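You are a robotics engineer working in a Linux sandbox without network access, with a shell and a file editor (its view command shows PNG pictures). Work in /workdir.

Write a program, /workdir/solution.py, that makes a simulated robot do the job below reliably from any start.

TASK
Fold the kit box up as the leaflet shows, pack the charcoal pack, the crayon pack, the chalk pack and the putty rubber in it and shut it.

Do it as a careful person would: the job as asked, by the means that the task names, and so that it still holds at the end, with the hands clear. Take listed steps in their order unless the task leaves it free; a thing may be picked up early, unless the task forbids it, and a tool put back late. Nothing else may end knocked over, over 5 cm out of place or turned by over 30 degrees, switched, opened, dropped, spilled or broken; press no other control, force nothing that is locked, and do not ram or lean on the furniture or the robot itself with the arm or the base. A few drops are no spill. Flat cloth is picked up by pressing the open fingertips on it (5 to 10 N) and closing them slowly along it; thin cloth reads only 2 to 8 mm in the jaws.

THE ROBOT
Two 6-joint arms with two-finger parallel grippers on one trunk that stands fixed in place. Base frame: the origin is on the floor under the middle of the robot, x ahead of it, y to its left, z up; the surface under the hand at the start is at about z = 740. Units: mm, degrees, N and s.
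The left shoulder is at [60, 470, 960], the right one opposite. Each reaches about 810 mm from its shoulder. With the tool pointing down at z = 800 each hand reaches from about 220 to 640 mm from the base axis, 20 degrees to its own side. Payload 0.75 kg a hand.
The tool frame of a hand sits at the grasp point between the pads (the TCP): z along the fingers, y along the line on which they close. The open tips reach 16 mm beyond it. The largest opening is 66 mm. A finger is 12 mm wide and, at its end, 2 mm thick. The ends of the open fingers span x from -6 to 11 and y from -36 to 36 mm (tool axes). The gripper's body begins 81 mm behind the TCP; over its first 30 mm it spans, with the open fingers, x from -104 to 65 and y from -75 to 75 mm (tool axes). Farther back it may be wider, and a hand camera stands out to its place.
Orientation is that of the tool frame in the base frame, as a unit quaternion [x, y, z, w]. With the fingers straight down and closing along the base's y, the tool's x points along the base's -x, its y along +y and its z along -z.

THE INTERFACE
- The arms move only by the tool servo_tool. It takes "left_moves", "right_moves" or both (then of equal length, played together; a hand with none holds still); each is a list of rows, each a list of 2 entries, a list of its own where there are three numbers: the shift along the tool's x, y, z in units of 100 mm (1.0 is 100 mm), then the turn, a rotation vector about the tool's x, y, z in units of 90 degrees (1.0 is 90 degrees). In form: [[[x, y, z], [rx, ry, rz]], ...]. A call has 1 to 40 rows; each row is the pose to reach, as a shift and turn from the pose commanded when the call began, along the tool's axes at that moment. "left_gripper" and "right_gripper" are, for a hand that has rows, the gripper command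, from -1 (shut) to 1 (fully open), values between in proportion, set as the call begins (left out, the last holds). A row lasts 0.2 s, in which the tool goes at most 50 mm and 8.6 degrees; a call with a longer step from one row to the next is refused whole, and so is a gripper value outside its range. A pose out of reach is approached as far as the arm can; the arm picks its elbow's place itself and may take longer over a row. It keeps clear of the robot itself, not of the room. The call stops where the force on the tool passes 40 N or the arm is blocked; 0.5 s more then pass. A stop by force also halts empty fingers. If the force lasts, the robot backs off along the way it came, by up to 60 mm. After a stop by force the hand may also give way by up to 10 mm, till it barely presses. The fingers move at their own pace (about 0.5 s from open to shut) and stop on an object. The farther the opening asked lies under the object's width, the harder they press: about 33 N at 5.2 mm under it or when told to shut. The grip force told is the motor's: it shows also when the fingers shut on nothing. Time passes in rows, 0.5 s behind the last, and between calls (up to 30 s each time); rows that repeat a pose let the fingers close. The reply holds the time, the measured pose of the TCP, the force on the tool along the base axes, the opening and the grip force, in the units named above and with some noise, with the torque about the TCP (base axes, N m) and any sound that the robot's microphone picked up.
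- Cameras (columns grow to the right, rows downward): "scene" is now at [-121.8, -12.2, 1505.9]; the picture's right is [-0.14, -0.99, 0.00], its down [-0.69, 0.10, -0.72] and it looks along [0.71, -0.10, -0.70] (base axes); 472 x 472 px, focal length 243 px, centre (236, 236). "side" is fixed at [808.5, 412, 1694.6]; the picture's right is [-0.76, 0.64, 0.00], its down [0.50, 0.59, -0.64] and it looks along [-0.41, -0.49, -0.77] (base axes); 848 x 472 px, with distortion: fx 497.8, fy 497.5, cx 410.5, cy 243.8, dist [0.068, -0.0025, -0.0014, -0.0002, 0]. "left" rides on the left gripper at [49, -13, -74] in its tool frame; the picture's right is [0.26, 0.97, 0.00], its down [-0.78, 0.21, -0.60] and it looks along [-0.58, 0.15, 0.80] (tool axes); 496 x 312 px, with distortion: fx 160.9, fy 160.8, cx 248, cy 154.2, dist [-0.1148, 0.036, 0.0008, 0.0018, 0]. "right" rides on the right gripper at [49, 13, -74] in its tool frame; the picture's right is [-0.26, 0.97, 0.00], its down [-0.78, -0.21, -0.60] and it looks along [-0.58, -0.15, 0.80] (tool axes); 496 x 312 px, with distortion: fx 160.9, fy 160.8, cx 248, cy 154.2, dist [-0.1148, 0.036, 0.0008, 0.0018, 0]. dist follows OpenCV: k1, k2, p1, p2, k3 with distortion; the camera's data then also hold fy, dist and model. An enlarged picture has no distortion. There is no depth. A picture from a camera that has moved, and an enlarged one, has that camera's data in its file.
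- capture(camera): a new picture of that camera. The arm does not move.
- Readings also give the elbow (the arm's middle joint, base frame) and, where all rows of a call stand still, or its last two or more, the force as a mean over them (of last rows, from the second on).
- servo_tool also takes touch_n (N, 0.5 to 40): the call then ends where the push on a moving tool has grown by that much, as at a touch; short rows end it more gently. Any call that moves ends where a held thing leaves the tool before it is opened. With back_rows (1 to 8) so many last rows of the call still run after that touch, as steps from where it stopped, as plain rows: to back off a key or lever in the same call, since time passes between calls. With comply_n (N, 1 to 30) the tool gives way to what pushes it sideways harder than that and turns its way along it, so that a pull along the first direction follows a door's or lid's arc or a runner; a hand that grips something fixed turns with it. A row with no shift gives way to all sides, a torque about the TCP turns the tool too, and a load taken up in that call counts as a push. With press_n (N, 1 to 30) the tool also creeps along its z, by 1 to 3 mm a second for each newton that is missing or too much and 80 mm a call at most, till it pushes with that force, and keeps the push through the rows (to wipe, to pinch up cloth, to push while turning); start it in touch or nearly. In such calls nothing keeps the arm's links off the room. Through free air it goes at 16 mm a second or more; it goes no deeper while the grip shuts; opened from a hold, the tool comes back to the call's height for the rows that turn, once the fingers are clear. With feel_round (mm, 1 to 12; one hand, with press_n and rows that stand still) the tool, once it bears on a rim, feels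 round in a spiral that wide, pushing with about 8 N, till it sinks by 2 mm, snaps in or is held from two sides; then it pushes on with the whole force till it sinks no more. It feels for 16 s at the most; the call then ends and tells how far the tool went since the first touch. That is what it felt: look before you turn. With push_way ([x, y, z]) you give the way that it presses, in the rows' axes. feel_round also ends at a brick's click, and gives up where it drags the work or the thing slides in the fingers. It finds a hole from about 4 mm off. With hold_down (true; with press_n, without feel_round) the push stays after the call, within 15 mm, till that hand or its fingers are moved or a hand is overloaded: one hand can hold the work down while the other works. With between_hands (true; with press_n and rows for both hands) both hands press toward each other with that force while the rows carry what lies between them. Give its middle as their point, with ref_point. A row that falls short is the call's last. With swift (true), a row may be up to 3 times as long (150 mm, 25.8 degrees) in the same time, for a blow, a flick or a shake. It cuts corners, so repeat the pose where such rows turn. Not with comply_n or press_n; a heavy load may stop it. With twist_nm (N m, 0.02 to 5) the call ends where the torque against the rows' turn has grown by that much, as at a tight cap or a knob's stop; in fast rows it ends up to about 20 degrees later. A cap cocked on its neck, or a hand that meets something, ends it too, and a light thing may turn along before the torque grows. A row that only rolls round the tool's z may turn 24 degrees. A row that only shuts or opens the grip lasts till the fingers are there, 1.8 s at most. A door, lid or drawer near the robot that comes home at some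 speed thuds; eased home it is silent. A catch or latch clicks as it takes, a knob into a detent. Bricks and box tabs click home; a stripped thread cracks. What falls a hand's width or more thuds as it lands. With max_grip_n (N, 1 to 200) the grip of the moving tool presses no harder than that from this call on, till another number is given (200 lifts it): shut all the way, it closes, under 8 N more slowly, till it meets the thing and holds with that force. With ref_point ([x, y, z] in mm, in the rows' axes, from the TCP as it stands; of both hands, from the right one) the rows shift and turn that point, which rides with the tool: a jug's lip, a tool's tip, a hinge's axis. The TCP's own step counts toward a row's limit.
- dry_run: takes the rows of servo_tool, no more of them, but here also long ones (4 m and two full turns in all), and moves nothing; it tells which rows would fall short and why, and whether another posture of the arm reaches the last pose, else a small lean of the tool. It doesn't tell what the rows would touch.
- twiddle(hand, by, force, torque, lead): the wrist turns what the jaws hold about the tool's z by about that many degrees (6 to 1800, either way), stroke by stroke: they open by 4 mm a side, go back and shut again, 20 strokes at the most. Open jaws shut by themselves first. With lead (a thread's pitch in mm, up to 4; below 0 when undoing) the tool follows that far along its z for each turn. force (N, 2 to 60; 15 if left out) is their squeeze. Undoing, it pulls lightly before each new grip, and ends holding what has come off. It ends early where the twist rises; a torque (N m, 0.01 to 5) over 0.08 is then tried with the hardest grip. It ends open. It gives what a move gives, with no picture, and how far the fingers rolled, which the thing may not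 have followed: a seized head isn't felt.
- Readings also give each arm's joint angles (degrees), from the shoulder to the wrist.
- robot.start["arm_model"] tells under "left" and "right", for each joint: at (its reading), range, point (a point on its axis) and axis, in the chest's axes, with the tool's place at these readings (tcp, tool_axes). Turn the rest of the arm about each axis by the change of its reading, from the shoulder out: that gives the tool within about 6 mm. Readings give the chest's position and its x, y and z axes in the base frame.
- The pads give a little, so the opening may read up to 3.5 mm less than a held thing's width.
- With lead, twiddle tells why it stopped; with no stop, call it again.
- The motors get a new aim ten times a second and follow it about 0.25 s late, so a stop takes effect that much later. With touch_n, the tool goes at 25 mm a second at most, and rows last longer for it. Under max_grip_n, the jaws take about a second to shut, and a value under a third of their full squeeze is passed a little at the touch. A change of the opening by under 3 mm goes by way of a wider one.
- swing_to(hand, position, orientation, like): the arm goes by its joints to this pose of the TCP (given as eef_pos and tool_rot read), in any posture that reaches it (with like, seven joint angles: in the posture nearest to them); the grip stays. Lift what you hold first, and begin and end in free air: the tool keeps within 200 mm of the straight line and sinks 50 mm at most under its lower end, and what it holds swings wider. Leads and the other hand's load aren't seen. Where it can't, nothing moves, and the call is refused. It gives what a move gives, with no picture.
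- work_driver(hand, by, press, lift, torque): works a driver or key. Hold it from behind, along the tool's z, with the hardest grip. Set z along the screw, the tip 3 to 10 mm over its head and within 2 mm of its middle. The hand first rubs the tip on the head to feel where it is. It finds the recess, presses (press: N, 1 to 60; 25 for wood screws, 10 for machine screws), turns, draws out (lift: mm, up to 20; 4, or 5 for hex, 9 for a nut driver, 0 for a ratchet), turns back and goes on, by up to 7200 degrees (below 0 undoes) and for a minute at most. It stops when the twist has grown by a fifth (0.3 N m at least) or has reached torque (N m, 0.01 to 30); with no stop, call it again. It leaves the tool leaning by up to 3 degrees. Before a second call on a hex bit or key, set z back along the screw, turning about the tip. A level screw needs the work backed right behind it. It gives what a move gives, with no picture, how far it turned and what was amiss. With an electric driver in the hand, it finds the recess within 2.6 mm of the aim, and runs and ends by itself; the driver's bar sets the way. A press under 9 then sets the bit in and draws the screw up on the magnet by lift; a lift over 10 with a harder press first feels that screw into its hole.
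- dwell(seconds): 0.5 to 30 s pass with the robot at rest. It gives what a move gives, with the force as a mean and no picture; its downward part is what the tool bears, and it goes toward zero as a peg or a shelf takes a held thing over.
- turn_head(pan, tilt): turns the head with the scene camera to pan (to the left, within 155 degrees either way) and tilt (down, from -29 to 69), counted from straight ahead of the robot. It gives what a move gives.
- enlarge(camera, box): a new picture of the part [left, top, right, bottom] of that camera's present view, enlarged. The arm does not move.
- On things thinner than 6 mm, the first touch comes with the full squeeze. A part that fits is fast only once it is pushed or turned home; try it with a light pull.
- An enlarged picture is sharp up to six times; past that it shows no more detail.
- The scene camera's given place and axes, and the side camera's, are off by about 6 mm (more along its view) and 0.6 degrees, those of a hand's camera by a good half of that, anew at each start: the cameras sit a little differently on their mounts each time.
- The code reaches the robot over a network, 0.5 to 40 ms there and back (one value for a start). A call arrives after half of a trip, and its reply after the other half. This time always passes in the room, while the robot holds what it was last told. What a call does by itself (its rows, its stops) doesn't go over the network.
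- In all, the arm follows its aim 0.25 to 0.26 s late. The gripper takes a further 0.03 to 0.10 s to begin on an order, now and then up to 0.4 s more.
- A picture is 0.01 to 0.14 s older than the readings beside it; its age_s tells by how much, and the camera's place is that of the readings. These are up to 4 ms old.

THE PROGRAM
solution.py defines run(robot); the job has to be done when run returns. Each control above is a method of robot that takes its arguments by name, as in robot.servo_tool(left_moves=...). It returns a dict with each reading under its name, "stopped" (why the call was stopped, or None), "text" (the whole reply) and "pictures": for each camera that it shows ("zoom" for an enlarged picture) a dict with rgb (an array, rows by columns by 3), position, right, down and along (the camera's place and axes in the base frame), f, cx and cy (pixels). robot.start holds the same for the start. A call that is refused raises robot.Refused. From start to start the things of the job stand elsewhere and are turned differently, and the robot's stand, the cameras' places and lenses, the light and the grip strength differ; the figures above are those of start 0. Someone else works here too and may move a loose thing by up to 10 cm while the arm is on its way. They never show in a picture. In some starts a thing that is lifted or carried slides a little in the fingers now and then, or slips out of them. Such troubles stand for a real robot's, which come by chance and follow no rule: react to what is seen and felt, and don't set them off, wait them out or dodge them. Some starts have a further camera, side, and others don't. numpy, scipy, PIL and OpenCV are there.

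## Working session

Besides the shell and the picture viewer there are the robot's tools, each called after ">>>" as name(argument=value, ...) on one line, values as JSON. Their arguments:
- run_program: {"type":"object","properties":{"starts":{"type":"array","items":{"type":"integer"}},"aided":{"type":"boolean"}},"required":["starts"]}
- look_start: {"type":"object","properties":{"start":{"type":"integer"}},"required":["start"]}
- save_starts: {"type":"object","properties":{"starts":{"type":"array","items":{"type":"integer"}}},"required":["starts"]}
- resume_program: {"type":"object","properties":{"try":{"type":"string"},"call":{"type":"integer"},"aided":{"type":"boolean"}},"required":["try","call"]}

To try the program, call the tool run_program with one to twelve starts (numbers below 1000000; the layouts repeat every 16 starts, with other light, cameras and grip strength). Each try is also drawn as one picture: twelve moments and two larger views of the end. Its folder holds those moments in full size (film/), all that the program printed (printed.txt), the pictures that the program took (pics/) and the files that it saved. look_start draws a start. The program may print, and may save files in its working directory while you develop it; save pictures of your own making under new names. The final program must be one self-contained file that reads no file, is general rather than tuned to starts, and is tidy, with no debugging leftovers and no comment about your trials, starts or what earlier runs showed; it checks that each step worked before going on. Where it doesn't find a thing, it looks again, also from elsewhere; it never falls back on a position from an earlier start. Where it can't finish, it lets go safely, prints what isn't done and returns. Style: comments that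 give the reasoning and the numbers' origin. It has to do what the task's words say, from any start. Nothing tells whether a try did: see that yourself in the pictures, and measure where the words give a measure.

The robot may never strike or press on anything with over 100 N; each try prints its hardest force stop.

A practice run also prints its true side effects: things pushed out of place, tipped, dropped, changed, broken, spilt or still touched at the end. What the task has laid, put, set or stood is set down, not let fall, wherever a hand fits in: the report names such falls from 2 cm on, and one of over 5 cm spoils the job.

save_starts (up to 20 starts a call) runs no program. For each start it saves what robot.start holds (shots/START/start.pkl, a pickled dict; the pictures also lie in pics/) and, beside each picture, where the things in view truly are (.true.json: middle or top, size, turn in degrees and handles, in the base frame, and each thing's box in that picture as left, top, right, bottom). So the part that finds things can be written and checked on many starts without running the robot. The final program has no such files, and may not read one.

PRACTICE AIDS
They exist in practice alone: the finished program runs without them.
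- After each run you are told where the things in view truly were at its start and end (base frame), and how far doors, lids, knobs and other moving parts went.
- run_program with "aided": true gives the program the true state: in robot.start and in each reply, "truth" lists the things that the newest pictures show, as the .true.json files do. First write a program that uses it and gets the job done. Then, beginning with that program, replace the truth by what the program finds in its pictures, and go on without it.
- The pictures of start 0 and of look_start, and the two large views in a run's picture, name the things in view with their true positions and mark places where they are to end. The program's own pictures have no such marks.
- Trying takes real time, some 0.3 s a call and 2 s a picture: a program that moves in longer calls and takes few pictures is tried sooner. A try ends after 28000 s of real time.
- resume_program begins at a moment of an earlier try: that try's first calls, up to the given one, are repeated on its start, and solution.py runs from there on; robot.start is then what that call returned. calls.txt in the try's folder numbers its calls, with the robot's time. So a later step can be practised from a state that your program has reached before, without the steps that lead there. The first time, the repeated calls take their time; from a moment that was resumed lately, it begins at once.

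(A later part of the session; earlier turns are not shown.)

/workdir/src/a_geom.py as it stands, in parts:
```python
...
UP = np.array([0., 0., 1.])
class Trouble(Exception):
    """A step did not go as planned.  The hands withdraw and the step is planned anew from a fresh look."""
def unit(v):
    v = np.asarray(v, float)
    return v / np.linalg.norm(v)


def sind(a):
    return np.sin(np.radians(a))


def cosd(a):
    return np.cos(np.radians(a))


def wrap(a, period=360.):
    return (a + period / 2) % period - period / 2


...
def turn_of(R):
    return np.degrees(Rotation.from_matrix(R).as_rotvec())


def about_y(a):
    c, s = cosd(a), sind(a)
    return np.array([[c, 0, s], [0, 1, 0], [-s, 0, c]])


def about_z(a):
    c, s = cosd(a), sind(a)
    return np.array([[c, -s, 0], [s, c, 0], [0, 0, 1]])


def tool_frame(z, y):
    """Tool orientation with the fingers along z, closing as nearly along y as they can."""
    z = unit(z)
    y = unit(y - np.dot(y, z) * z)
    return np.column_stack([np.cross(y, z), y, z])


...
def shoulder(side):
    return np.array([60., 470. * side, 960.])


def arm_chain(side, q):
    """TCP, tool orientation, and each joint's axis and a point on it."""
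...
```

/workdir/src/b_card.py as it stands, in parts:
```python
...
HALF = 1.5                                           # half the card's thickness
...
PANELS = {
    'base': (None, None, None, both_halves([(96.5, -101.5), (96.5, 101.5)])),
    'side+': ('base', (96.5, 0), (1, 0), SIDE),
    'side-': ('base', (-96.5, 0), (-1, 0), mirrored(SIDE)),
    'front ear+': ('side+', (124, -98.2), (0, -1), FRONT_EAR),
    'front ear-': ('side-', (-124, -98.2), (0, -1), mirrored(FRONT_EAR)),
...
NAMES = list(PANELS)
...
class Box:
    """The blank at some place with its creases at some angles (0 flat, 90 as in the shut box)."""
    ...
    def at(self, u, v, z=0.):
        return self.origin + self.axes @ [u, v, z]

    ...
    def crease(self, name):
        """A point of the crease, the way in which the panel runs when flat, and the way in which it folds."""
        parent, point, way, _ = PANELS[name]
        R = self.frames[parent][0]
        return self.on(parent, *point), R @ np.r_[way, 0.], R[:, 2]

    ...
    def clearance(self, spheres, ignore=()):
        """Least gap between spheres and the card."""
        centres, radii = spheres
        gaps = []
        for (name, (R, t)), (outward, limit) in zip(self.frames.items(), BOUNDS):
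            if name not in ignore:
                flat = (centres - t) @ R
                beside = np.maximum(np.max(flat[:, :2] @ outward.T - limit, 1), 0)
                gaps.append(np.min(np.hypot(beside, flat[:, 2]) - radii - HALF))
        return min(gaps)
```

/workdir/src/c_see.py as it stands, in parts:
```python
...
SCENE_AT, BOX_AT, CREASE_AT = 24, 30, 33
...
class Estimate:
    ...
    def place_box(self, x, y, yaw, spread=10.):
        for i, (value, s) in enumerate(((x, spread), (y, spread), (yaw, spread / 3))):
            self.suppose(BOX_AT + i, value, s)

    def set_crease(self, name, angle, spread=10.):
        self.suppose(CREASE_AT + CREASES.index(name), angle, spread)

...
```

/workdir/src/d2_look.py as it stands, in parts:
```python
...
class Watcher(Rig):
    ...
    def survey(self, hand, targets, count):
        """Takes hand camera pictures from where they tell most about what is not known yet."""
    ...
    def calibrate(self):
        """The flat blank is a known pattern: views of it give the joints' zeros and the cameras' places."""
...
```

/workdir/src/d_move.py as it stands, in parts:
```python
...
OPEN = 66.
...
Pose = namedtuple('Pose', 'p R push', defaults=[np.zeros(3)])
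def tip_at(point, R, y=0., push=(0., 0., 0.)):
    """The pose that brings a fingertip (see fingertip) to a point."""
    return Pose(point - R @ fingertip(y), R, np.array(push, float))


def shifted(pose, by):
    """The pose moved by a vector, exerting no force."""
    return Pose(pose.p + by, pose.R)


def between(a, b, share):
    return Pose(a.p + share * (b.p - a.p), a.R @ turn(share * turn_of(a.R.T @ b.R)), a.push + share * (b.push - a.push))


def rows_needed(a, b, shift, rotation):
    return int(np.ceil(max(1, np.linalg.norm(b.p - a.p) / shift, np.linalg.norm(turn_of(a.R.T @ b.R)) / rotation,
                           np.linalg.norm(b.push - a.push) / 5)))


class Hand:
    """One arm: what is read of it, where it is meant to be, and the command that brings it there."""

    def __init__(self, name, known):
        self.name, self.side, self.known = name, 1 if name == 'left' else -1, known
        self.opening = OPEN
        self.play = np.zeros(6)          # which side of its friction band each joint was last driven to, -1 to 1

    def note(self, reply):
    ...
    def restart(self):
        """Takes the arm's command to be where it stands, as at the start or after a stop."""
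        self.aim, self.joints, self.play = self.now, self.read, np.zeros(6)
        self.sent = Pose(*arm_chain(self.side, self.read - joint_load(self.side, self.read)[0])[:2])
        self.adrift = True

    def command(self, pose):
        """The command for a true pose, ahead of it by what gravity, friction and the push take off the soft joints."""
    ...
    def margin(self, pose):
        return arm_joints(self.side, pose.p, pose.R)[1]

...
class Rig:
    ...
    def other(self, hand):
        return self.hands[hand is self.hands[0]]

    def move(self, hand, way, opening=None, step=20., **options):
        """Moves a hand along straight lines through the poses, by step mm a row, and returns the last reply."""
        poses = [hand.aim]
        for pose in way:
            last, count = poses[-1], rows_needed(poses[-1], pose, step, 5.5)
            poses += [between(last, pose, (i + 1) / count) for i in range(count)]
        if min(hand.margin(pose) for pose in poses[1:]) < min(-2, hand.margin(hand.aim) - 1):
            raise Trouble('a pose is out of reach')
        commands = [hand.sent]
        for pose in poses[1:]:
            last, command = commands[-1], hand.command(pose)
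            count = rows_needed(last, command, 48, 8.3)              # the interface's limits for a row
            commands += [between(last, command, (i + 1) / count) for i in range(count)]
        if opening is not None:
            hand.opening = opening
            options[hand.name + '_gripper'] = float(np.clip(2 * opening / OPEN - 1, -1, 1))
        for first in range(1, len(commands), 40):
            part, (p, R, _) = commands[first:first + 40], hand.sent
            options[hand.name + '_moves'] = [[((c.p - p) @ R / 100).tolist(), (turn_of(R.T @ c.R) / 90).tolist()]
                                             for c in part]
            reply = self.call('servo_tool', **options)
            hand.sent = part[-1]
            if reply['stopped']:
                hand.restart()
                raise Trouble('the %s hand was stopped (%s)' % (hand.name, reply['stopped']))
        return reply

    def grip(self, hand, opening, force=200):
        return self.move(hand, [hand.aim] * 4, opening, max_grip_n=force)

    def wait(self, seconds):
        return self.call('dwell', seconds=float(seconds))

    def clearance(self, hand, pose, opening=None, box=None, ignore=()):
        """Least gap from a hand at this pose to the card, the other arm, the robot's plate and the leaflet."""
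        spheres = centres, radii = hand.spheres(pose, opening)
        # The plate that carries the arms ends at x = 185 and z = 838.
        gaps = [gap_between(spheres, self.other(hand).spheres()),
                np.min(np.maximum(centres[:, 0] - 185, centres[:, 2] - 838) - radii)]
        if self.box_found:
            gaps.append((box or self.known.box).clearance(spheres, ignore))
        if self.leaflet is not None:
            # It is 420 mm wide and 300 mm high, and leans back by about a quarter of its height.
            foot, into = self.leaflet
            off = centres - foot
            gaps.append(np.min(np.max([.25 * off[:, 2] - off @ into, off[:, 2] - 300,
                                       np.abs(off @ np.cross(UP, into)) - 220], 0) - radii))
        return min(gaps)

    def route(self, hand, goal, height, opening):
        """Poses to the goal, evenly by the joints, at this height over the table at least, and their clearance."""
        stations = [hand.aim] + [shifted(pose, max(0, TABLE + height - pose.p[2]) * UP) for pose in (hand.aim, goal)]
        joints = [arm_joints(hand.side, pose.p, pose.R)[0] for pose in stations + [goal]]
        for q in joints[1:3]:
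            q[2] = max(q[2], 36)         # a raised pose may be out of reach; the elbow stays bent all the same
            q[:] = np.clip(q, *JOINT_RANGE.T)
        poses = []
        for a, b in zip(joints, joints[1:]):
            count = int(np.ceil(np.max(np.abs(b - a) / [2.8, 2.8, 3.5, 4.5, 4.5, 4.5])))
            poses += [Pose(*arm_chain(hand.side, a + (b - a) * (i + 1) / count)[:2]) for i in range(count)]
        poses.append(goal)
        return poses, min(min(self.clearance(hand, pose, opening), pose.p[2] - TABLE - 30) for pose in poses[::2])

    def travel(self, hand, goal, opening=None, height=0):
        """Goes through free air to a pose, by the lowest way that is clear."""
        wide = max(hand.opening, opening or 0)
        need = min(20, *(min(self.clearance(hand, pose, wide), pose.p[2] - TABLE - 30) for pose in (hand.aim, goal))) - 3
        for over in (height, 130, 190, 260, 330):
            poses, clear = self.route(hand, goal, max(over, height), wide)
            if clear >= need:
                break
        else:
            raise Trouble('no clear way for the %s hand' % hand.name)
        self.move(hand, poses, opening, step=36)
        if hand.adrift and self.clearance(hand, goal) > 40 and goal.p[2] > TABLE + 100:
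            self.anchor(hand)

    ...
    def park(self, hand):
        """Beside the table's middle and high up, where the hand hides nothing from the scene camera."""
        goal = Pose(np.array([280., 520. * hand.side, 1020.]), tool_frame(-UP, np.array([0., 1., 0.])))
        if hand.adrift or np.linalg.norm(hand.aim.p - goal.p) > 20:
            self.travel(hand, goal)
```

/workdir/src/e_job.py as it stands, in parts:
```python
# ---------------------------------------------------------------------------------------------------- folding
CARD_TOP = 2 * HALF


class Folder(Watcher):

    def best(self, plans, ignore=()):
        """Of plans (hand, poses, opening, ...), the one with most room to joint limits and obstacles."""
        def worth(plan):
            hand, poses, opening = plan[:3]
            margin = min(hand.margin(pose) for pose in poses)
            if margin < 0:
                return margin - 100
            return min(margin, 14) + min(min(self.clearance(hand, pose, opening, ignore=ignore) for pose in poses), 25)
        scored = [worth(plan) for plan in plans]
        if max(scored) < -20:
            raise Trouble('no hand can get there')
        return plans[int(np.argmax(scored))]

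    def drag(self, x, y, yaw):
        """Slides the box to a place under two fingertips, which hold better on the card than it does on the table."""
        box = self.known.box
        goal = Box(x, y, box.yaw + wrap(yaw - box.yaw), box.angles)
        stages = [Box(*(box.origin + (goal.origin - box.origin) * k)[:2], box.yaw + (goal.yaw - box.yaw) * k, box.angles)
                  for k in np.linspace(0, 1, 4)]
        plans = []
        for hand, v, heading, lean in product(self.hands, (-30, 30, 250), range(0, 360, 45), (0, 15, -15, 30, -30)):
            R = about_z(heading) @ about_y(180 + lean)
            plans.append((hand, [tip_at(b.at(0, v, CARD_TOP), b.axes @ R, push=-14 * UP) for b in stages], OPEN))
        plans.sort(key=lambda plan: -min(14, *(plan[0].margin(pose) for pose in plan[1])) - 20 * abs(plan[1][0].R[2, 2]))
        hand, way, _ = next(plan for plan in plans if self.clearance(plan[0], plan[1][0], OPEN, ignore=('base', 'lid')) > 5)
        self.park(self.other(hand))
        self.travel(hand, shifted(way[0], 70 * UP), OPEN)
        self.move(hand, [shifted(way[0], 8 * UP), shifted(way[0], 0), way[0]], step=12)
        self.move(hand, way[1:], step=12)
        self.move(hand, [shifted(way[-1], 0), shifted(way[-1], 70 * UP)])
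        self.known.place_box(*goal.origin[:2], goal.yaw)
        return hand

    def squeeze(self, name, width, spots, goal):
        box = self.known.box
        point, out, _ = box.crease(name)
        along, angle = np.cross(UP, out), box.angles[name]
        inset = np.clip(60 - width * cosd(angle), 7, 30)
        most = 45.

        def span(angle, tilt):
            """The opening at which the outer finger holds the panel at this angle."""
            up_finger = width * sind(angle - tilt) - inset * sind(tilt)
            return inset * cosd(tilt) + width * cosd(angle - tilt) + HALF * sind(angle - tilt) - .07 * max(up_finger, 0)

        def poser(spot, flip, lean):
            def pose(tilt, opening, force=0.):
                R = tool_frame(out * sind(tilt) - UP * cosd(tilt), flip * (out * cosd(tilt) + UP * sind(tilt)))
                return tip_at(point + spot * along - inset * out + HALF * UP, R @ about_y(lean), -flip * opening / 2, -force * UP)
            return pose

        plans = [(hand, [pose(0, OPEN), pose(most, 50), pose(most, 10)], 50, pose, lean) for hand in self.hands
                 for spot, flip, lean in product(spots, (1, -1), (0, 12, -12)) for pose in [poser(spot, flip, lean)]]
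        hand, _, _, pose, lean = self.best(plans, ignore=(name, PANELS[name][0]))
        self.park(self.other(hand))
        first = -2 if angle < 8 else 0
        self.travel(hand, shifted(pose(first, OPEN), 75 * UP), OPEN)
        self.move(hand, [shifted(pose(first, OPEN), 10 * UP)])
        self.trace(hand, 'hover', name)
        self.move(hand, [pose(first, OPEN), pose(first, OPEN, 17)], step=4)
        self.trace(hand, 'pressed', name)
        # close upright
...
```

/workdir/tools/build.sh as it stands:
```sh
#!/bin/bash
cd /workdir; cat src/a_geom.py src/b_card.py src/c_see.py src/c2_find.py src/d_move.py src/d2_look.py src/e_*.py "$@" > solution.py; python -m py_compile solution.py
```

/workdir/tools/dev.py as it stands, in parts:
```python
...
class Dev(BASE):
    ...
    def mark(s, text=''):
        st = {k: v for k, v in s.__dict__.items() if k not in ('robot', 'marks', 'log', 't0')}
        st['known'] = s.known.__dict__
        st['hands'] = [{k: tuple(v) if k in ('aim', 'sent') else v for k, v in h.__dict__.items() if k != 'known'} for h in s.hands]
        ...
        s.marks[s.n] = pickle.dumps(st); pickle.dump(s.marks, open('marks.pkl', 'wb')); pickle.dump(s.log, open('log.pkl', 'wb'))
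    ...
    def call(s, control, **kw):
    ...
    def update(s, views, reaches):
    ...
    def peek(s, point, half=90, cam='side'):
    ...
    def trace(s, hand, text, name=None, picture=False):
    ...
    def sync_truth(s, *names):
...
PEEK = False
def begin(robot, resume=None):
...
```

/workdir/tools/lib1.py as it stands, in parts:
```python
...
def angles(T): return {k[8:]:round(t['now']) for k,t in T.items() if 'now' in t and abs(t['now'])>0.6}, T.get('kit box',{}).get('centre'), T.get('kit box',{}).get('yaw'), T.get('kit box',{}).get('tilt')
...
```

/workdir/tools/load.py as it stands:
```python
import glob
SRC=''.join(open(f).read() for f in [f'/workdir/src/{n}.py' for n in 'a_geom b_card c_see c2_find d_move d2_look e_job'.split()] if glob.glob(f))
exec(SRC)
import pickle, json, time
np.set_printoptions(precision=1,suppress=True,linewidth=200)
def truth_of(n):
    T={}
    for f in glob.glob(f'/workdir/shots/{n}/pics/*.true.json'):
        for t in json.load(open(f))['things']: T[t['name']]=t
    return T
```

```bash
cd /workdir; python - <<'E'
s=open('src/d_move.py').read()
a=s.index("    def move(self, hand, way"); b=s.index("    def grip(self")
s=s[:a]+'''    def move(self, hand, way, opening=None, step=20., **options):
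        """Moves a hand along straight lines through the poses, by step mm a row, and returns the last reply."""
        if opening is not None:
            hand.opening = opening
            options[hand.name + '_gripper'] = float(np.clip(2 * opening / OPEN - 1, -1, 1))
        return self.move_together([hand], [[pose] for pose in way], step, **options)

    def move_together(self, hands, way, step=20., **options):
        """Like move, but each station of the way holds a pose for each of the hands."""
        poses = in_rows([hand.aim for hand in hands], way, step, 7.5)
        for i, hand in enumerate(hands):
            if min(hand.margin(row[i]) for row in poses) < min(-2, hand.margin(hand.aim) - 1):
                raise Trouble('a pose is out of reach')
        commands = in_rows([hand.sent for hand in hands], [[hand.command(pose) for hand, pose in zip(hands, row)]
                                                           for row in poses], 49, 8.5)     # the limits for a row
        for first in range(0, len(commands), 40):
            part = commands[first:first + 40]
            for i, hand in enumerate(hands):
                p, R, _ = hand.sent
                options[hand.name + '_moves'] = [
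                    [((row[i].p - p) @ R / 100).tolist(), (turn_of(R.T @ row[i].R) / 90).tolist()] for row in part]
            reply = self.call('servo_tool', **options)
            for hand, pose in zip(hands, part[-1]):
                hand.sent = pose
            if reply['stopped'] or 'as far as the arm can' in reply['text']:
                for hand in hands:
                    hand.restart()
                raise Trouble(reply['stopped'] or 'a pose was not reached')
        return reply

'''+s[b:]
a=s.index("def rows_needed"); b=s.index("class Hand:")
s=s[:a]+'''def in_rows(start, way, shift, rotation):
    """Fills in a way (lists of one pose a hand) so that no row shifts or turns more than this, or adds over 6 N."""
    rows = [start]
    for station in way:
        pairs = list(zip(rows[-1], station))
        count = int(np.ceil(max(max(1, np.linalg.norm(b.p - a.p) / shift, np.linalg.norm(b.push - a.push) / 6,
                                    np.linalg.norm(turn_of(a.R.T @ b.R)) / rotation) for a, b in pairs)))
        rows += [[between(a, b, (i + 1) / count) for a, b in pairs] for i in range(count)]
    return rows[1:]


'''+s[b:]
s=s.replace('''        # The plate that carries the arms ends at x = 185 and z = 838.
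''','''        # The plate that carries the arms ends at x = 185 and z = 838; a pressing command lies 30 mm below the hand.
''').replace("centres[:, 2] - 838)","centres[:, 2] - 868)")
s=s.replace('''            count = int(np.ceil(np.max(np.abs(b - a) / [2.8, 2.8, 3.5, 4.5, 4.5, 4.5])))
            poses += [Pose(*arm_chain(hand.side, a + (b - a) * (i + 1) / count)[:2]) for i in range(count)]
''','''            fine = [Pose(*arm_chain(hand.side, a + (b - a) * k)[:2]) for k in np.linspace(0, 1, 9)]
            count = int(np.ceil(8 * max(max(np.linalg.norm(d.p - c.p) / 42, np.linalg.norm(turn_of(c.R.T @ d.R)) / 7.4)
                                        for c, d in zip(fine, fine[1:])) - .05))
            poses += [Pose(*arm_chain(hand.side, a + (b - a) * (i + 1) / count)[:2]) for i in range(count)]
''').replace("self.move(hand, poses, opening, step=36)","self.move(hand, poses, opening, step=45)")
s=s.replace("        poses.append(goal)\n","        poses[-1:] = [goal]\n")
open('src/d_move.py','w').write(s)
s=open('src/e_job.py').read()
a=s.index("    def drag(self"); b=s.index("    def squeeze")
s=s[:a]+'''    def drag(self, x, y, yaw):
        """Slides the box to a place under one shut hand at each end; fingers hold better on card than card on table."""
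        box = self.known.box
        goal = Box(x, y, box.yaw + wrap(yaw - box.yaw), box.angles)
        stages = [Box(*(box.origin + (goal.origin - box.origin) * k)[:2], box.yaw + (goal.yaw - box.yaw) * k, box.angles)
                  for k in np.linspace(0, 1, 4)]
        ways = []
        for hand in self.hands:
            at_front = hand.side * box.way(0, -1)[1] > 0
            plans = []
            for (u, v), heading, lean in product(product((-50, 0, 50), (-130, -60) if at_front else (200, 300)),
                                                 (90, -90), (0, 15, 30)):
                points = [b.at(u, v, CARD_TOP) for b in stages]
                away = unit((points[0] + points[-1] - 2 * shoulder(hand.side)) * [1, 1, 0])
                R = tool_frame(away * sind(lean) - UP * cosd(lean), about_z(heading) @ away)
                plans.append((hand, [tip_at(point, about_z(b.yaw - stages[1].yaw) @ R) for point, b in zip(points, stages)],
                              0, lean / 10 + abs(u) / 25 + (v in (-60, 200))))
            ways.append(self.best(plans, ignore=NAMES)[1])
            self.travel(hand, shifted(ways[-1][0], 60 * UP), 0)
        way = list(zip(*ways))
        self.move_together(self.hands, [[shifted(pose, 8 * UP) for pose in way[0]], way[0]], step=15)
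        pulls = [unit(b.p - a.p + 1e-6) * min(1, np.linalg.norm(b.p - a.p) / 10) for a, b in zip(way[0], way[-1])]
        self.move_together(self.hands, [[pose._replace(push=-10 * UP) for pose in way[0]]])
        for h in self.hands: self.trace(h, 'pressed')
        self.move_together(self.hands, [[pose._replace(push=5 * pull - 10 * UP) for pose, pull in zip(row, pulls)]
                                        for row in way], step=14)
        for h in self.hands: self.trace(h, 'dragged', [], h.side < 0)
        self.move_together(self.hands, [[shifted(pose, lift * UP) for pose in way[-1]] for lift in (0, 60)])
        self.known.place_box(*goal.origin[:2], goal.yaw, 15)

'''+s[b:]
s=s.replace('''        """Of plans (hand, poses, opening, ...), the one with most room to joint limits and obstacles."""''','''        """Of plans (hand, poses, opening, cost, ...), the one with most room to joint limits and obstacles."""''')
s=s.replace("hand, poses, opening = plan[:3]","hand, poses, opening, cost = plan[:4]")
s=s.replace("            return min(margin, 14) + min(min(self.clearance(hand, pose, opening, ignore=ignore) for pose in poses), 25)","            return min(margin, 14) + min(25, *(self.clearance(hand, pose, opening, ignore=ignore) for pose in poses)) - cost")
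s=s.replace("pose(most, 10)], 50, pose, lean)","pose(most, 10)], 50, abs(lean) / 4, pose)").replace("hand, _, _, pose, lean = self.best","hand, _, _, _, pose = self.best")
open('src/e_job.py','w').write(s)
s=open('src/b_card.py').read()
s=s.replace("        gaps = []\n","        gaps = [np.inf]\n")
open('src/b_card.py','w').write(s)
E
cat > tools/x1.py <<'E'
def run(robot):
    global PEEK
    d = begin(robot, ('022', 34)) if robot.start['t'] else begin(robot)
    if not d.n: d.calibrate(); print(d.known.state[:30], d.leaflet); d.mark('calibrated')
    d.drag(405, 80, 180); d.mark('dragged')
    box = d.known.box; views = []
    for hand in d.hands[::-1]:
        views += d.survey(hand, [box.at(u, v) for u in (-70, 70) for v in (-120, 0, 150, 300)], 2)
        if hand.side < 0: d.park(hand)
    assert d.update(views, (30, 20, 12, 8, 5, 3)); print(d.known.state[:30]); d.mark('looked')
    for i in range(3):
        h = d.squeeze('side+', 53, (-30, 0, 30), 150)
        d.known.place_box(*d.known.state[BOX_AT:CREASE_AT], 6); d.peek(d.known.box.at(96, 0, 20)); d.sync_truth('side+')
        views = d.survey(h, [d.known.box.at(96, 0, 20)], 2)
        assert d.update(views, (12, 8, 5, 3)); d.mark('side+')
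E
tools/build.sh tools/dev.py tools/x1.py; python tools/mock2.py 4 2>&1 | grep -v "tilt \|closed" | tail -22
```

```text
[49] update True box [404.8  80.4] -179.9
[-0.  -0.2 -0.  -0.   0.   0.   0.2 -0.2 -0.3 -0.  -0.   0.   0.  -0.1 -0.1 -0.  -0.  -0.   0.2  0.  -0.7  0.  -0.1  0.  -5.1 -0.8 -1.5  0.1 -0.3  0.1]
== MARK 49 t=80 real=11 looked
[51] l hover: err [0. 0. 0.] rot [-0. -0. -0.] F [0. 0. 0.] w 66.0
[52] l pressed: err [ 4.7 -6.9  2.8] rot [-1.5 -1.   0. ] F [ 0.   0.  14.2] w 66.0
[67] l held: err [ 3.7 -6.1  1.2] rot [-1.5 -0.5 -0.3] F [ 0.   0.  14.7] w 0.0 side+=?
[72] l opened: err [ 1.5 -2.8  1.2] rot [-0.7 -0.2 -0.2] F [0.  0.  7.3] w 66.0
[78] update True box [405.1  81. ] -179.9
== MARK 78 t=124 real=13 side+
[80] l hover: err [0. 0. 0.] rot [-0. -0. -0.] F [0. 0. 0.] w 66.0
[81] l pressed: err [ 4.7 -6.8  2.8] rot [-1.5 -1.   0. ] F [ 0.   0.  14.2] w 66.0
[96] l held: err [ 3.7 -6.1  1.1] rot [-1.5 -0.5 -0.3] F [ 0.   0.  14.6] w 0.0 side+=?
[101] l opened: err [ 1.5 -2.8  1.2] rot [-0.7 -0.2 -0.2] F [0.  0.  7.3] w 66.0
[107] update True box [405.6  80.5] -179.9
== MARK 107 t=173 real=16 side+
[109] l hover: err [0. 0. 0.] rot [-0. -0. -0.] F [0. 0. 0.] w 66.0
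[110] l pressed: err [ 4.7 -6.9  2.7] rot [-1.5 -1.   0. ] F [ 0.   0.  14.2] w 66.0
[125] l held: err [ 3.7 -6.1  1. ] rot [-1.5 -0.5 -0.3] F [ 0.   0.  14.6] w 0.0 side+=?
[130] l opened: err [ 1.5 -2.8  1.1] rot [-0.7 -0.2 -0.2] F [0.  0.  7.2] w 66.0
[136] update True box [405.7  80.7] -179.8
== MARK 136 t=218 real=18 side+
mock ok, t= 217.89999999999995 calls 136
```

>>> resume_program(try="022_start4", call=34, aided=true)

```text
start 4: the program ran to its end; ended at 248 s after 75 calls; force stops 0; side effects: none; picture: runs/025_start4/film.png
truly, at the start (base frame, mm): kit box middle [412.0, 35.0, 741.0], turned -165.0 degrees; charcoal pack middle [512.0, 430.0, 749.0], turned -65.0 degrees; kit box inside top [413.0, 33.0, 743.0], turned -165.0 degrees; crayon pack middle [650.0, 365.0, 748.0], turned 138.0 degrees; chalk pack middle [631.0, -557.0, 750.0], turned 45.0 degrees; putty rubber middle [500.0, -499.0, 749.0], turned 42.0 degrees; kit box front wall middle [378.0, 158.0, 741.0], turned to -0.0 degrees (shut 90.0, open 0.0); kit box wall top middle [370.0, 187.0, 741.0], turned to -0.0 degrees (shut 90.0, open 0.0); kit box right lid wing middle [371.0, -241.0, 741.0], turned to 0.0 degrees (shut 90.0, open 0.0); kit box right back ear middle [328.0, -121.0, 741.0], turned to 0.0 degrees (shut 90.0, open 0.0); kit box inner wall middle [362.0, 215.0, 741.0], turned to 0.0 degrees (shut 90.0, open 0.0); kit box lid middle [479.0, -207.0, 741.0], turned to 0.0 degrees (shut 90.0, open 0.0); kit box left front ear middle [497.0, 190.0, 741.0], turned to -0.0 degrees (shut 90.0, open 0.0); kit box back wall middle [447.0, -89.0, 741.0], turned to -0.0 degrees (shut 90.0, open 0.0); kit box right front ear middle [260.0, 125.0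, 741.0], turned to -0.0 degrees (shut 90.0, open 0.0); kit box left side middle [531.0, 68.0, 741.0], turned to 0.0 degrees (shut 90.0, open 0.0)
truly, at the end (base frame, mm): kit box middle [415.0, 72.0, 741.0], turned -177.0 degrees; charcoal pack middle [512.0, 430.0, 749.0], turned -65.0 degrees; kit box inside top [415.0, 70.0, 743.0], turned -177.0 degrees; crayon pack middle [650.0, 365.0, 748.0], turned 138.0 degrees; chalk pack middle [631.0, -557.0, 750.0], turned 45.0 degrees; putty rubber middle [500.0, -499.0, 749.0], turned 42.0 degrees; kit box right front ear middle [303.0, 194.0, 766.0], turned to 0.0 degrees (shut 90.0, open 0.0); kit box right side middle [310.0, 66.0, 767.0], turned to 70.2 degrees (shut 90.0, open 0.0); kit box front wall middle [408.0, 200.0, 742.0], turned to 0.2 degrees (shut 90.0, open 0.0); kit box wall top middle [407.0, 230.0, 742.0], turned to 0.2 degrees (shut 90.0, open 0.0); kit box inner wall middle [405.0, 259.0, 742.0], turned to -0.0 degrees (shut 90.0, open 0.0); kit box right back ear middle [316.0, -61.0, 766.0], turned to 0.0 degrees (shut 90.0, open 0.0); kit box back wall middle [422.0, -56.0, 742.0], turned to 0.0 degrees (shut 90.0, open 0.0); kit box left front ear middle [531.0, 205.0, 742.0], turned to -0.0 degrees (shut 90.0, open 0.0); kit box left side middle [538.0, 78.0, 742.0], turned to 0.1 degrees (shut 90.0, open 0.0); kit box left back ear middle [544.0, -49.0, 742.0], turned to 0.1 degrees (shut 90.0, open 0.0)
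truly, parts that move: kit box front wall turns from 90 (shut) to 0 (open) degrees: -0 at the start, -0 to 0.3 on the way, 0.2 at the end; kit box wall top turns from 90 (shut) to 0 (open) degrees: -0 at the start, -0 to 0.2 on the way, 0.2 at the end; kit box right lid wing turns from 90 (shut) to 0 (open) degrees: 0 at the start, 0 to 0.2 on the way, 0.2 at the end; kit box right back ear turns from 90 (shut) to 0 (open) degrees: 0 at the start, 0 to 0 on the way, 0 at the end; kit box inner wall turns from 90 (shut) to 0 (open) degrees: 0 at the start, 0 to 0 on the way, -0 at the end; kit box lid turns from 90 (shut) to 0 (open) degrees: 0 at the start, 0 to 0 on the way, -0 at the end; kit box left front ear turns from 90 (shut) to 0 (open) degrees: -0 at the start, -0 to -0 on the way, -0 at the end; kit box back wall turns from 90 (shut) to 0 (open) degrees: -0 at the start, -0 to 0.1 on the way, 0 at the end
t 45 wanted 47.5: err [1.1 1.2 0.8] rot [ 0.4 -0.6 -0.1] F [ 6.3 -3.7 17.1] w 50.0
[61] l held: err [1.  1.2 0.8] rot [ 0.4 -0.5 -0. ] F [ 2.7 -0.5 16.7] w 50.1 side+=16 box [411.0, 73.0, 741.0] -177.0 0
[63] l opened: err [-1.7  1.9  1.9] rot [0.5 0.3 0.3] F [-9.   8.8  1.3] w 65.3
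[69] update True box [408.7  74.7] -177.2 true [411.0, 73.0] -177.0 tilt 0 | side+ 17/16
== MARK 69 t=175 real=89 side+
[71] l hover: err [ 0.1  0.1 -0.3] rot [-0.   0.   0.1] F [-1.7  1.4  3.1] w 65.9
[72] l pressed: err [ 0.9 -0.3  0.4] rot [ 0.1  0.1 -0. ] F [-0.  -0.9 18.7] w 65.7
[73] l closed 58.4: err [ 1.2 -0.2  0.6] rot [-0.  -0.4 -0.2] F [ 7.6 -8.2 18.2] w 58.0
[74] l tilt 9 wanted 51.0: err [ 2.2 -0.   0.5] rot [ 0.   0.  -0.7] F [ 7.  -8.1 17.1] w 55.9
[75] l tilt 18 wanted 48.9: err [2.9 0.2 1. ] rot [ 0.1  0.2 -0.8] F [ 6.7 -6.6 17.3] w 55.0
[76] l tilt 27 wanted 48.0: err [2.4 0.6 1. ] rot [ 0.1  0.2 -0.9] F [ 8.3 -7.9 19.6] w 53.6
[77] l tilt 36 wanted 46.6: err [4.3 0.7 0.8] rot [ 0.5 -0.1 -1.1] F [ 9.7 -6.8 18.7] w 50.2
[78] l tilt 45 wanted 43.2: err [5.8 1.  1.5] rot [ 0.6 -0.4 -1.2] F [12.1 -7.6 20.2] w 47.1
[80] l held: err [5.2 1.4 1.6] rot [ 0.5 -0.5 -1.2] F [ 8.1 -5.5 18.4] w 46.8 side+=63 box [413.0, 73.0, 741.0] -177.0 0
[82] l opened: err [-0.5  1.8  1.8] rot [0.4 0.3 0.4] F [-8.2  7.9  1.2] w 65.5
[88] update True box [411.7  74.2] -177.0 true [413.0, 73.0] -177.0 tilt 0 | side+ 34/34
== MARK 88 t=213 real=141 side+
[90] l hover: err [-1.1 -1.6  1. ] rot [-0.   0.2  0.3] F [-0.5  3.   3.1] w 65.6
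[91] l pressed: err [-1.  -1.8  0.3] rot [0.  0.2 0.2] F [ 1.9 -3.3 18.3] w 65.8
[92] l closed 57.8: err [-0.7 -1.5  0.6] rot [-0.2 -0.  -0.2] F [ 5.6 -9.1 17.8] w 56.3
[93] l tilt 9 wanted 49.3: err [-1.6 -1.1  0.2] rot [-0.1  0.3 -0.5] F [ 4.4 -7.4 16.8] w 50.2
[94] l tilt 18 wanted 43.2: err [ 2.4 -0.6  1.3] rot [-0.2 -0.1 -0.9] F [ 9.2 -9.6 20.6] w 44.3
[95] l tilt 27 wanted 37.3: err [ 2.1 -0.   1.1] rot [ 0.   0.1 -0.7] F [ 8.3 -7.6 19.3] w 36.2
[96] l tilt 36 wanted 29.2: err [2.1 0.3 1.2] rot [-0.  -0.1 -0.4] F [ 7.9 -7.1 19. ] w 27.7
[97] l tilt 45 wanted 20.7: err [2.3 0.4 1.1] rot [ 0.3 -0.2 -0.3] F [ 8.9 -7.5 19.9] w 18.8
[99] l held: err [1.9 0.6 1. ] rot [ 0.3 -0.2 -0.3] F [ 5.8 -4.6 18.5] w 18.4 side+=120 box [413.0, 72.0, 741.0] -177.0 0
[103] l opened: err [-2.2  1.2  1.8] rot [0.6 0.4 0.3] F [-10.    7.3   1.3] w 65.3
[109] update True box [412.5  72.8] -177.0 true [415.0, 72.0] -177.0 tilt 0 | side+ 70/70
== MARK 109 t=248 real=193 side+
```

```bash
cd /workdir; cat runs/025_start4/printed.txt | cut -c1-190 | head -42
```

```text
[38] l pressed: err [-0.2 -0.4  0.5] rot [ 0.1  0.  -0.1] F [-1.   2.6 14. ] w 0.0
[38] r pressed: err [ 1.3  0.1 -0.6] rot [ 0.1 -0.2 -0.1] F [-1.7  0.6 13.4] w 0.0
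[39] l dragged: err [ 0.6 -0.6  0.9] rot [-0.1 -0.1 -0.3] F [-2.2  7.8  2.9] w 0.0
[40] r dragged: err [ 0.3  1.9 -0.6] rot [ 0.2 -0.5  0.1] F [-11.4  -3.3   1.6] w 0.0 box [409.0, 74.0, 742.0] -177.0 0
== MARK 41 t=118 real=18 dragged
[50] update True box [407.1  75.6] -177.1 true [409.0, 74.0] -177.0 tilt 0
[ -1.1  -0.3   0.1   2.7   1.2   3.1   0.5   4.9   2.    0.1  -0.   -0.   -1.4  -0.2   0.2   3.9  -0.4  -3.5  -1.6   3.1  -5.4  -0.4   0.1  -0.    4.1  -0.2 -12.2  -0.1   0.4   0. ]
== MARK 50 t=133 real=37 looked
[52] l hover: err [ 0.1 -0.2 -0.9] rot [-0.3 -0.   0.1] F [-1.1  1.1  3. ] w 66.1
[53] l pressed: err [0.  0.4 0.4] rot [ 0.3  0.1 -0.2] F [-0.6  0.  18.9] w 66.1
[54] l closed 59.0: err [0.2 0.3 0.4] rot [-0.   0.1 -0.3] F [ 4.7 -4.8 18.7] w 59.2
[55] l tilt 9 wanted 52.2: err [0.3 0.5 0.8] rot [ 0.1  0.3 -0.3] F [ 5.2 -6.  17.3] w 58.8
[56] l tilt 18 wanted 51.8: err [0.6 1.  0.9] rot [ 0.2 -0.  -0.5] F [ 7.5 -8.1 19.3] w 56.9
[57] l tilt 27 wanted 49.9: err [1.4 1.1 1.5] rot [ 0.3  0.1 -0.6] F [ 7.1 -5.8 18.4] w 55.9
[58] l tilt 36 wanted 48.9: err [0.9 1.2 1.7] rot [ 0.5  0.  -0.6] F [ 8.1 -6.5 19.4] w 54.5
[59] l tilt 45 wanted 47.5: err [1.1 1.2 0.8] rot [ 0.4 -0.6 -0.1] F [ 6.3 -3.7 17.1] w 50.0
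[61] l held: err [1.  1.2 0.8] rot [ 0.4 -0.5 -0. ] F [ 2.7 -0.5 16.7] w 50.1 side+=16 box [411.0, 73.0, 741.0] -177.0 0
[63] l opened: err [-1.7  1.9  1.9] rot [0.5 0.3 0.3] F [-9.   8.8  1.3] w 65.3
[69] update True box [408.7  74.7] -177.2 true [411.0, 73.0] -177.0 tilt 0 | side+ 17/16
== MARK 69 t=175 real=89 side+
[71] l hover: err [ 0.1  0.1 -0.3] rot [-0.   0.   0.1] F [-1.7  1.4  3.1] w 65.9
[72] l pressed: err [ 0.9 -0.3  0.4] rot [ 0.1  0.1 -0. ] F [-0.  -0.9 18.7] w 65.7
[73] l closed 58.4: err [ 1.2 -0.2  0.6] rot [-0.  -0.4 -0.2] F [ 7.6 -8.2 18.2] w 58.0
[74] l tilt 9 wanted 51.0: err [ 2.2 -0.   0.5] rot [ 0.   0.  -0.7] F [ 7.  -8.1 17.1] w 55.9
[75] l tilt 18 wanted 48.9: err [2.9 0.2 1. ] rot [ 0.1  0.2 -0.8] F [ 6.7 -6.6 17.3] w 55.0
[76] l tilt 27 wanted 48.0: err [2.4 0.6 1. ] rot [ 0.1  0.2 -0.9] F [ 8.3 -7.9 19.6] w 53.6
[77] l tilt 36 wanted 46.6: err [4.3 0.7 0.8] rot [ 0.5 -0.1 -1.1] F [ 9.7 -6.8 18.7] w 50.2
[78] l tilt 45 wanted 43.2: err [5.8 1.  1.5] rot [ 0.6 -0.4 -1.2] F [12.1 -7.6 20.2] w 47.1
[80] l held: err [5.2 1.4 1.6] rot [ 0.5 -0.5 -1.2] F [ 8.1 -5.5 18.4] w 46.8 side+=63 box [413.0, 73.0, 741.0] -177.0 0
[82] l opened: err [-0.5  1.8  1.8] rot [0.4 0.3 0.4] F [-8.2  7.9  1.2] w 65.5
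[88] update True box [411.7  74.2] -177.0 true [413.0, 73.0] -177.0 tilt 0 | side+ 34/34
== MARK 88 t=213 real=141 side+
[90] l hover: err [-1.1 -1.6  1. ] rot [-0.   0.2  0.3] F [-0.5  3.   3.1] w 65.6
[91] l pressed: err [-1.  -1.8  0.3] rot [0.  0.2 0.2] F [ 1.9 -3.3 18.3] w 65.8
[92] l closed 57.8: err [-0.7 -1.5  0.6] rot [-0.2 -0.  -0.2] F [ 5.6 -9.1 17.8] w 56.3
[93] l tilt 9 wanted 49.3: err [-1.6 -1.1  0.2] rot [-0.1  0.3 -0.5] F [ 4.4 -7.4 16.8] w 50.2
[94] l tilt 18 wanted 43.2: err [ 2.4 -0.6  1.3] rot [-0.2 -0.1 -0.9] F [ 9.2 -9.6 20.6] w 44.3
[95] l tilt 27 wanted 37.3: err [ 2.1 -0.   1.1] rot [ 0.   0.1 -0.7] F [ 8.3 -7.6 19.3] w 36.2
[96] l tilt 36 wanted 29.2: err [2.1 0.3 1.2] rot [-0.  -0.1 -0.4] F [ 7.9 -7.1 19. ] w 27.7
[97] l tilt 45 wanted 20.7: err [2.3 0.4 1.1] rot [ 0.3 -0.2 -0.3] F [ 8.9 -7.5 19.9] w 18.8
[99] l held: err [1.9 0.6 1. ] rot [ 0.3 -0.2 -0.3] F [ 5.8 -4.6 18.5] w 18.4 side+=120 box [413.0, 72.0, 741.0] -177.0 0
[103] l opened: err [-2.2  1.2  1.8] rot [0.6 0.4 0.3] F [-10.    7.3   1.3] w 65.3
```

```bash
cd /workdir; python - <<'E'
s=open('src/e_job.py').read()
a=s.index("    def squeeze")
s=s[:a]+'''    def bend(self, name, width, spots, wanted):
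        """Bends a panel up with one hand, till it stays at the wanted angle.

        The inner fingertip holds the neighbouring panel down, "inset" mm from the crease, and the outer finger takes
        the free edge along as the tool tilts about that tip.  Each pass leaves the edge higher, so that the next can
        reach farther in; the last closes the panel like a book.
        """
        box = self.known.box
        point, out, _ = box.crease(name)
        along, angle = np.cross(UP, out), box.angles[name]

        def poser(spot, flip, lean):
            def pose(inset, tilt, opening, force=0.):
                R = tool_frame(out * sind(tilt) - UP * cosd(tilt), flip * (out * cosd(tilt) + UP * sind(tilt)))
                return tip_at(point + spot * along - inset * out + HALF * UP, R @ about_y(lean), -flip * opening / 2,
                              -force * (UP + .3 * sind(tilt) * out))
            return pose

        hand, _, _, _, pose = self.best(
            [(hand, [pose(7, 0, OPEN), pose(7, TILT, 50), pose(32, TILT, 10)], 50, abs(lean) / 4 + abs(spot - spots[0]) / 20, pose)
             for hand, spot, flip, lean in product(self.hands, spots, (1, -1), (0, 12, -12))
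             for pose in [poser(spot, flip, lean)]], ignore=(name, PANELS[name][0]))
        self.park(self.other(hand))
        inset = np.clip(60 - width * cosd(angle), 7, 32)
        self.travel(hand, shifted(pose(inset, 0, OPEN), 75 * UP), OPEN)
        for _ in range(6):
            # On a flat panel the outer tip has to get below the card's top, so the tool starts tilted back a little.
            first = -2.3 if angle < 6 else 0
            inset = np.clip(60 - width * cosd(angle), 7, 32)
            self.move(hand, [shifted(pose(inset, first, OPEN), 7 * UP), pose(inset, first, OPEN), pose(inset, first, OPEN, 19)], step=12)
            last = inset > 27
            if angle < 30:
                nominal = span(width, inset, angle, 0)
                self.move(hand, [pose(inset, first, nominal - 1, 19)] * 3, nominal - 6, max_grip_n=9)
                self.trace(hand, 'closed D %.1f nominal %.1f' % (inset, nominal), name)
                if hand.width < nominal - 5:
                    break
            stations = stuck_way(width, inset, angle, (wanted + 5) / .63 if last else 105, 33 if angle < 6 else TILT)
            slack = hand.width - span(width, inset, angle, 0) if angle < 30 else -1
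            way = []
            for held, tilt in stations:
                opening = max(span(width, inset, held, tilt) + slack, 0)
                if opening - 1 < hand.opening - 3.2 or held == stations[-1][0]:
                    self.move(hand, way + [pose(inset, tilt, min(opening, OPEN), 19)],
                              max(opening - 1, 0) if opening - 1 < hand.opening - 3.2 else None, max_grip_n=16 if held > 100 else 7)
                    self.trace(hand, 'held %.0f tilt %.0f w %.1f' % (held, tilt, opening), name)
                    way = []
                else:
                    way.append(pose(inset, tilt, min(opening, OPEN), 19))
            self.wait(9 if last else 3)
            self.trace(hand, 'held', name, True)
            angle = max(angle, wanted if last else .55 * held - 5)
            for opening in np.linspace(hand.width, OPEN, int((OPEN - hand.width) / 20) + 2)[1:]:
                self.move(hand, [pose(inset, tilt, opening, 10)], opening, max_grip_n=200)
            if last:
                break
            self.move(hand, [shifted(pose(inset, tilt, OPEN), 3 * UP), shifted(pose(inset, 0, OPEN), 7 * UP)])
            self.trace(hand, 'rest est %.0f' % angle, name, True)
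        self.move(hand, [shifted(hand.aim, 0), shifted(hand.aim, 60 * unit(UP - hand.aim.R[:, 2]))])
        self.known.set_crease(name, angle, 15)
        self.known.place_box(*self.known.state[BOX_AT:CREASE_AT], 6)
        return hand

'''
s=s.replace('''CARD_TOP = 2 * HALF

''','''CARD_TOP = 2 * HALF
TILT = 45.                                           # tilted by 52 degrees, the gripper's rail would touch the table


def span(width, inset, angle, tilt):
    """The opening at which the outer finger holds a panel's edge at this angle.  Its face leans out by 4 degrees."""
    up_finger = width * sind(angle - tilt) - inset * sind(tilt)
    return inset * cosd(tilt) + width * cosd(angle - tilt) + HALF * sind(angle - tilt) - .07 * max(up_finger, 0)


def stuck_way(width, inset, start, end, most):
    """Panel angles and tool tilts along which the edge need not slide on the finger, where friction would lock it."""
    up_finger = min(width * sind(start), width - inset * sind(most) - 2)
    way = []
    for angle in np.linspace(start, end, int((end - start) / 9) + 2)[1:]:
        across, high = inset + width * cosd(angle), width * sind(angle)
        tilt = np.degrees(np.arctan2(high, across) - np.arcsin(min(1, up_finger / np.hypot(across, high))))
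        if tilt > most + 4 and angle - most < 55:
            break
        way.append((angle, most if angle > 125 else np.clip(tilt, 0, most)))
    return way

''')
s=s.replace("push=-10 * UP) for pose in way[0]]])","push=-15 * UP) for pose in way[0]]])").replace("push=5 * pull - 10 * UP","push=6 * pull - 15 * UP")
open('src/e_job.py','w').write(s)
E
cat > tools/x1.py <<'E'
def run(robot):
    global PEEK
    d = begin(robot, ('025', 50)) if robot.start['t'] else begin(robot)
    if not d.n: d.calibrate(); d.drag(405, 80, 180)
    for name, width, spots, wanted in (('side+', 53, (0, -30, 30), 90), ('side-', 53, (0, -30, 30), 90), ('wing+', 45, (0, -25, 25), 95)):
        h = d.bend(name, width, spots, wanted)
        at = d.known.box.crease(name)[0] + 20 * UP
        d.peek(at); d.sync_truth(name)
        views = d.survey(h, [at], 2)
        assert d.update(views, (12, 8, 5, 3)); d.mark(name)
E
tools/build.sh tools/dev.py tools/x1.py; python tools/mock2.py 4 2>&1 | tail -8; cat > /tmp/t3.py <<'E'
exec(open('/workdir/tools/load.py').read())
for W,a,most in ((53,0,33),(53,13,45),(53,30,45),(53,46,45),(53,55,45),(53,80,45),(45,0,33),(45,18,45),(45,40,45),(45,50,45)):
    D=np.clip(60-W*cosd(a),7,32); print(W,a,round(D),[(int(h),int(t),int(span(W,D,h,t))) for h,t in stuck_way(W,D,a,151 if D>27 else 105,most)])
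E
python /tmp/t3.py
```

```text
== MARK 50 t=88 real=14 side+
[53] l closed D 7.0 nominal 60.0: err [ 9.3 -8.1  4.7] rot [-1.7 -2.4  0.1] F [ 0.   0.  29.8] w 53.99949858171301
[59] update True box [405.2  80.6] -179.8
== MARK 59 t=108 real=16 side-
[63] r closed D 15.0 nominal 60.0: err [5.4 6.2 2.1] rot [ 1.3 -1.1  0. ] F [ 0.   0.  11.4] w 53.99841640743331
[69] update True box [405.1  80.7] -179.8
== MARK 69 t=125 real=18 wing+
mock ok, t= 124.60000000000002 calls 69
53 0 7 [(8, 7, 59), (17, 15, 59), (26, 23, 59), (35, 31, 58)]
53 13 8 [(21, 7, 59), (29, 14, 58), (38, 21, 58), (46, 28, 57), (54, 36, 56), (63, 43, 55)]
53 30 14 [(38, 6, 57), (46, 12, 56), (55, 19, 55), (63, 25, 53), (71, 31, 51), (80, 38, 49), (88, 44, 47)]
53 46 23 [(54, 8, 58), (62, 13, 55), (71, 18, 52), (79, 23, 49), (88, 28, 46), (96, 33, 42), (105, 37, 37)]
53 55 30 [(63, 16, 63), (72, 21, 60), (81, 26, 56), (89, 31, 51), (98, 35, 47), (107, 39, 42), (116, 43, 36), (124, 45, 29), (133, 45, 21), (142, 45, 13), (151, 45, 5)]
53 80 32 [(88, 31, 54), (97, 35, 50), (106, 39, 44), (115, 43, 39), (124, 45, 31), (133, 45, 23), (142, 45, 15), (151, 45, 7)]
45 0 15 [(8, 6, 59), (17, 13, 59), (26, 19, 58), (35, 26, 58), (43, 33, 57)]
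45 18 17 [(26, 6, 58), (35, 12, 57), (44, 18, 56), (52, 24, 55), (61, 31, 53), (70, 37, 51), (78, 43, 49)]
45 40 26 [(48, 8, 59), (56, 13, 56), (64, 17, 54), (72, 22, 51), (80, 26, 48), (88, 30, 45), (96, 35, 41), (105, 39, 37)]
45 50 31 [(58, 16, 62), (66, 21, 60), (75, 25, 56), (83, 29, 53), (92, 33, 49), (100, 37, 45), (108, 41, 40), (117, 44, 35), (125, 45, 29), (134, 45, 22), (142, 45, 15), (151, 45, 9)]
```

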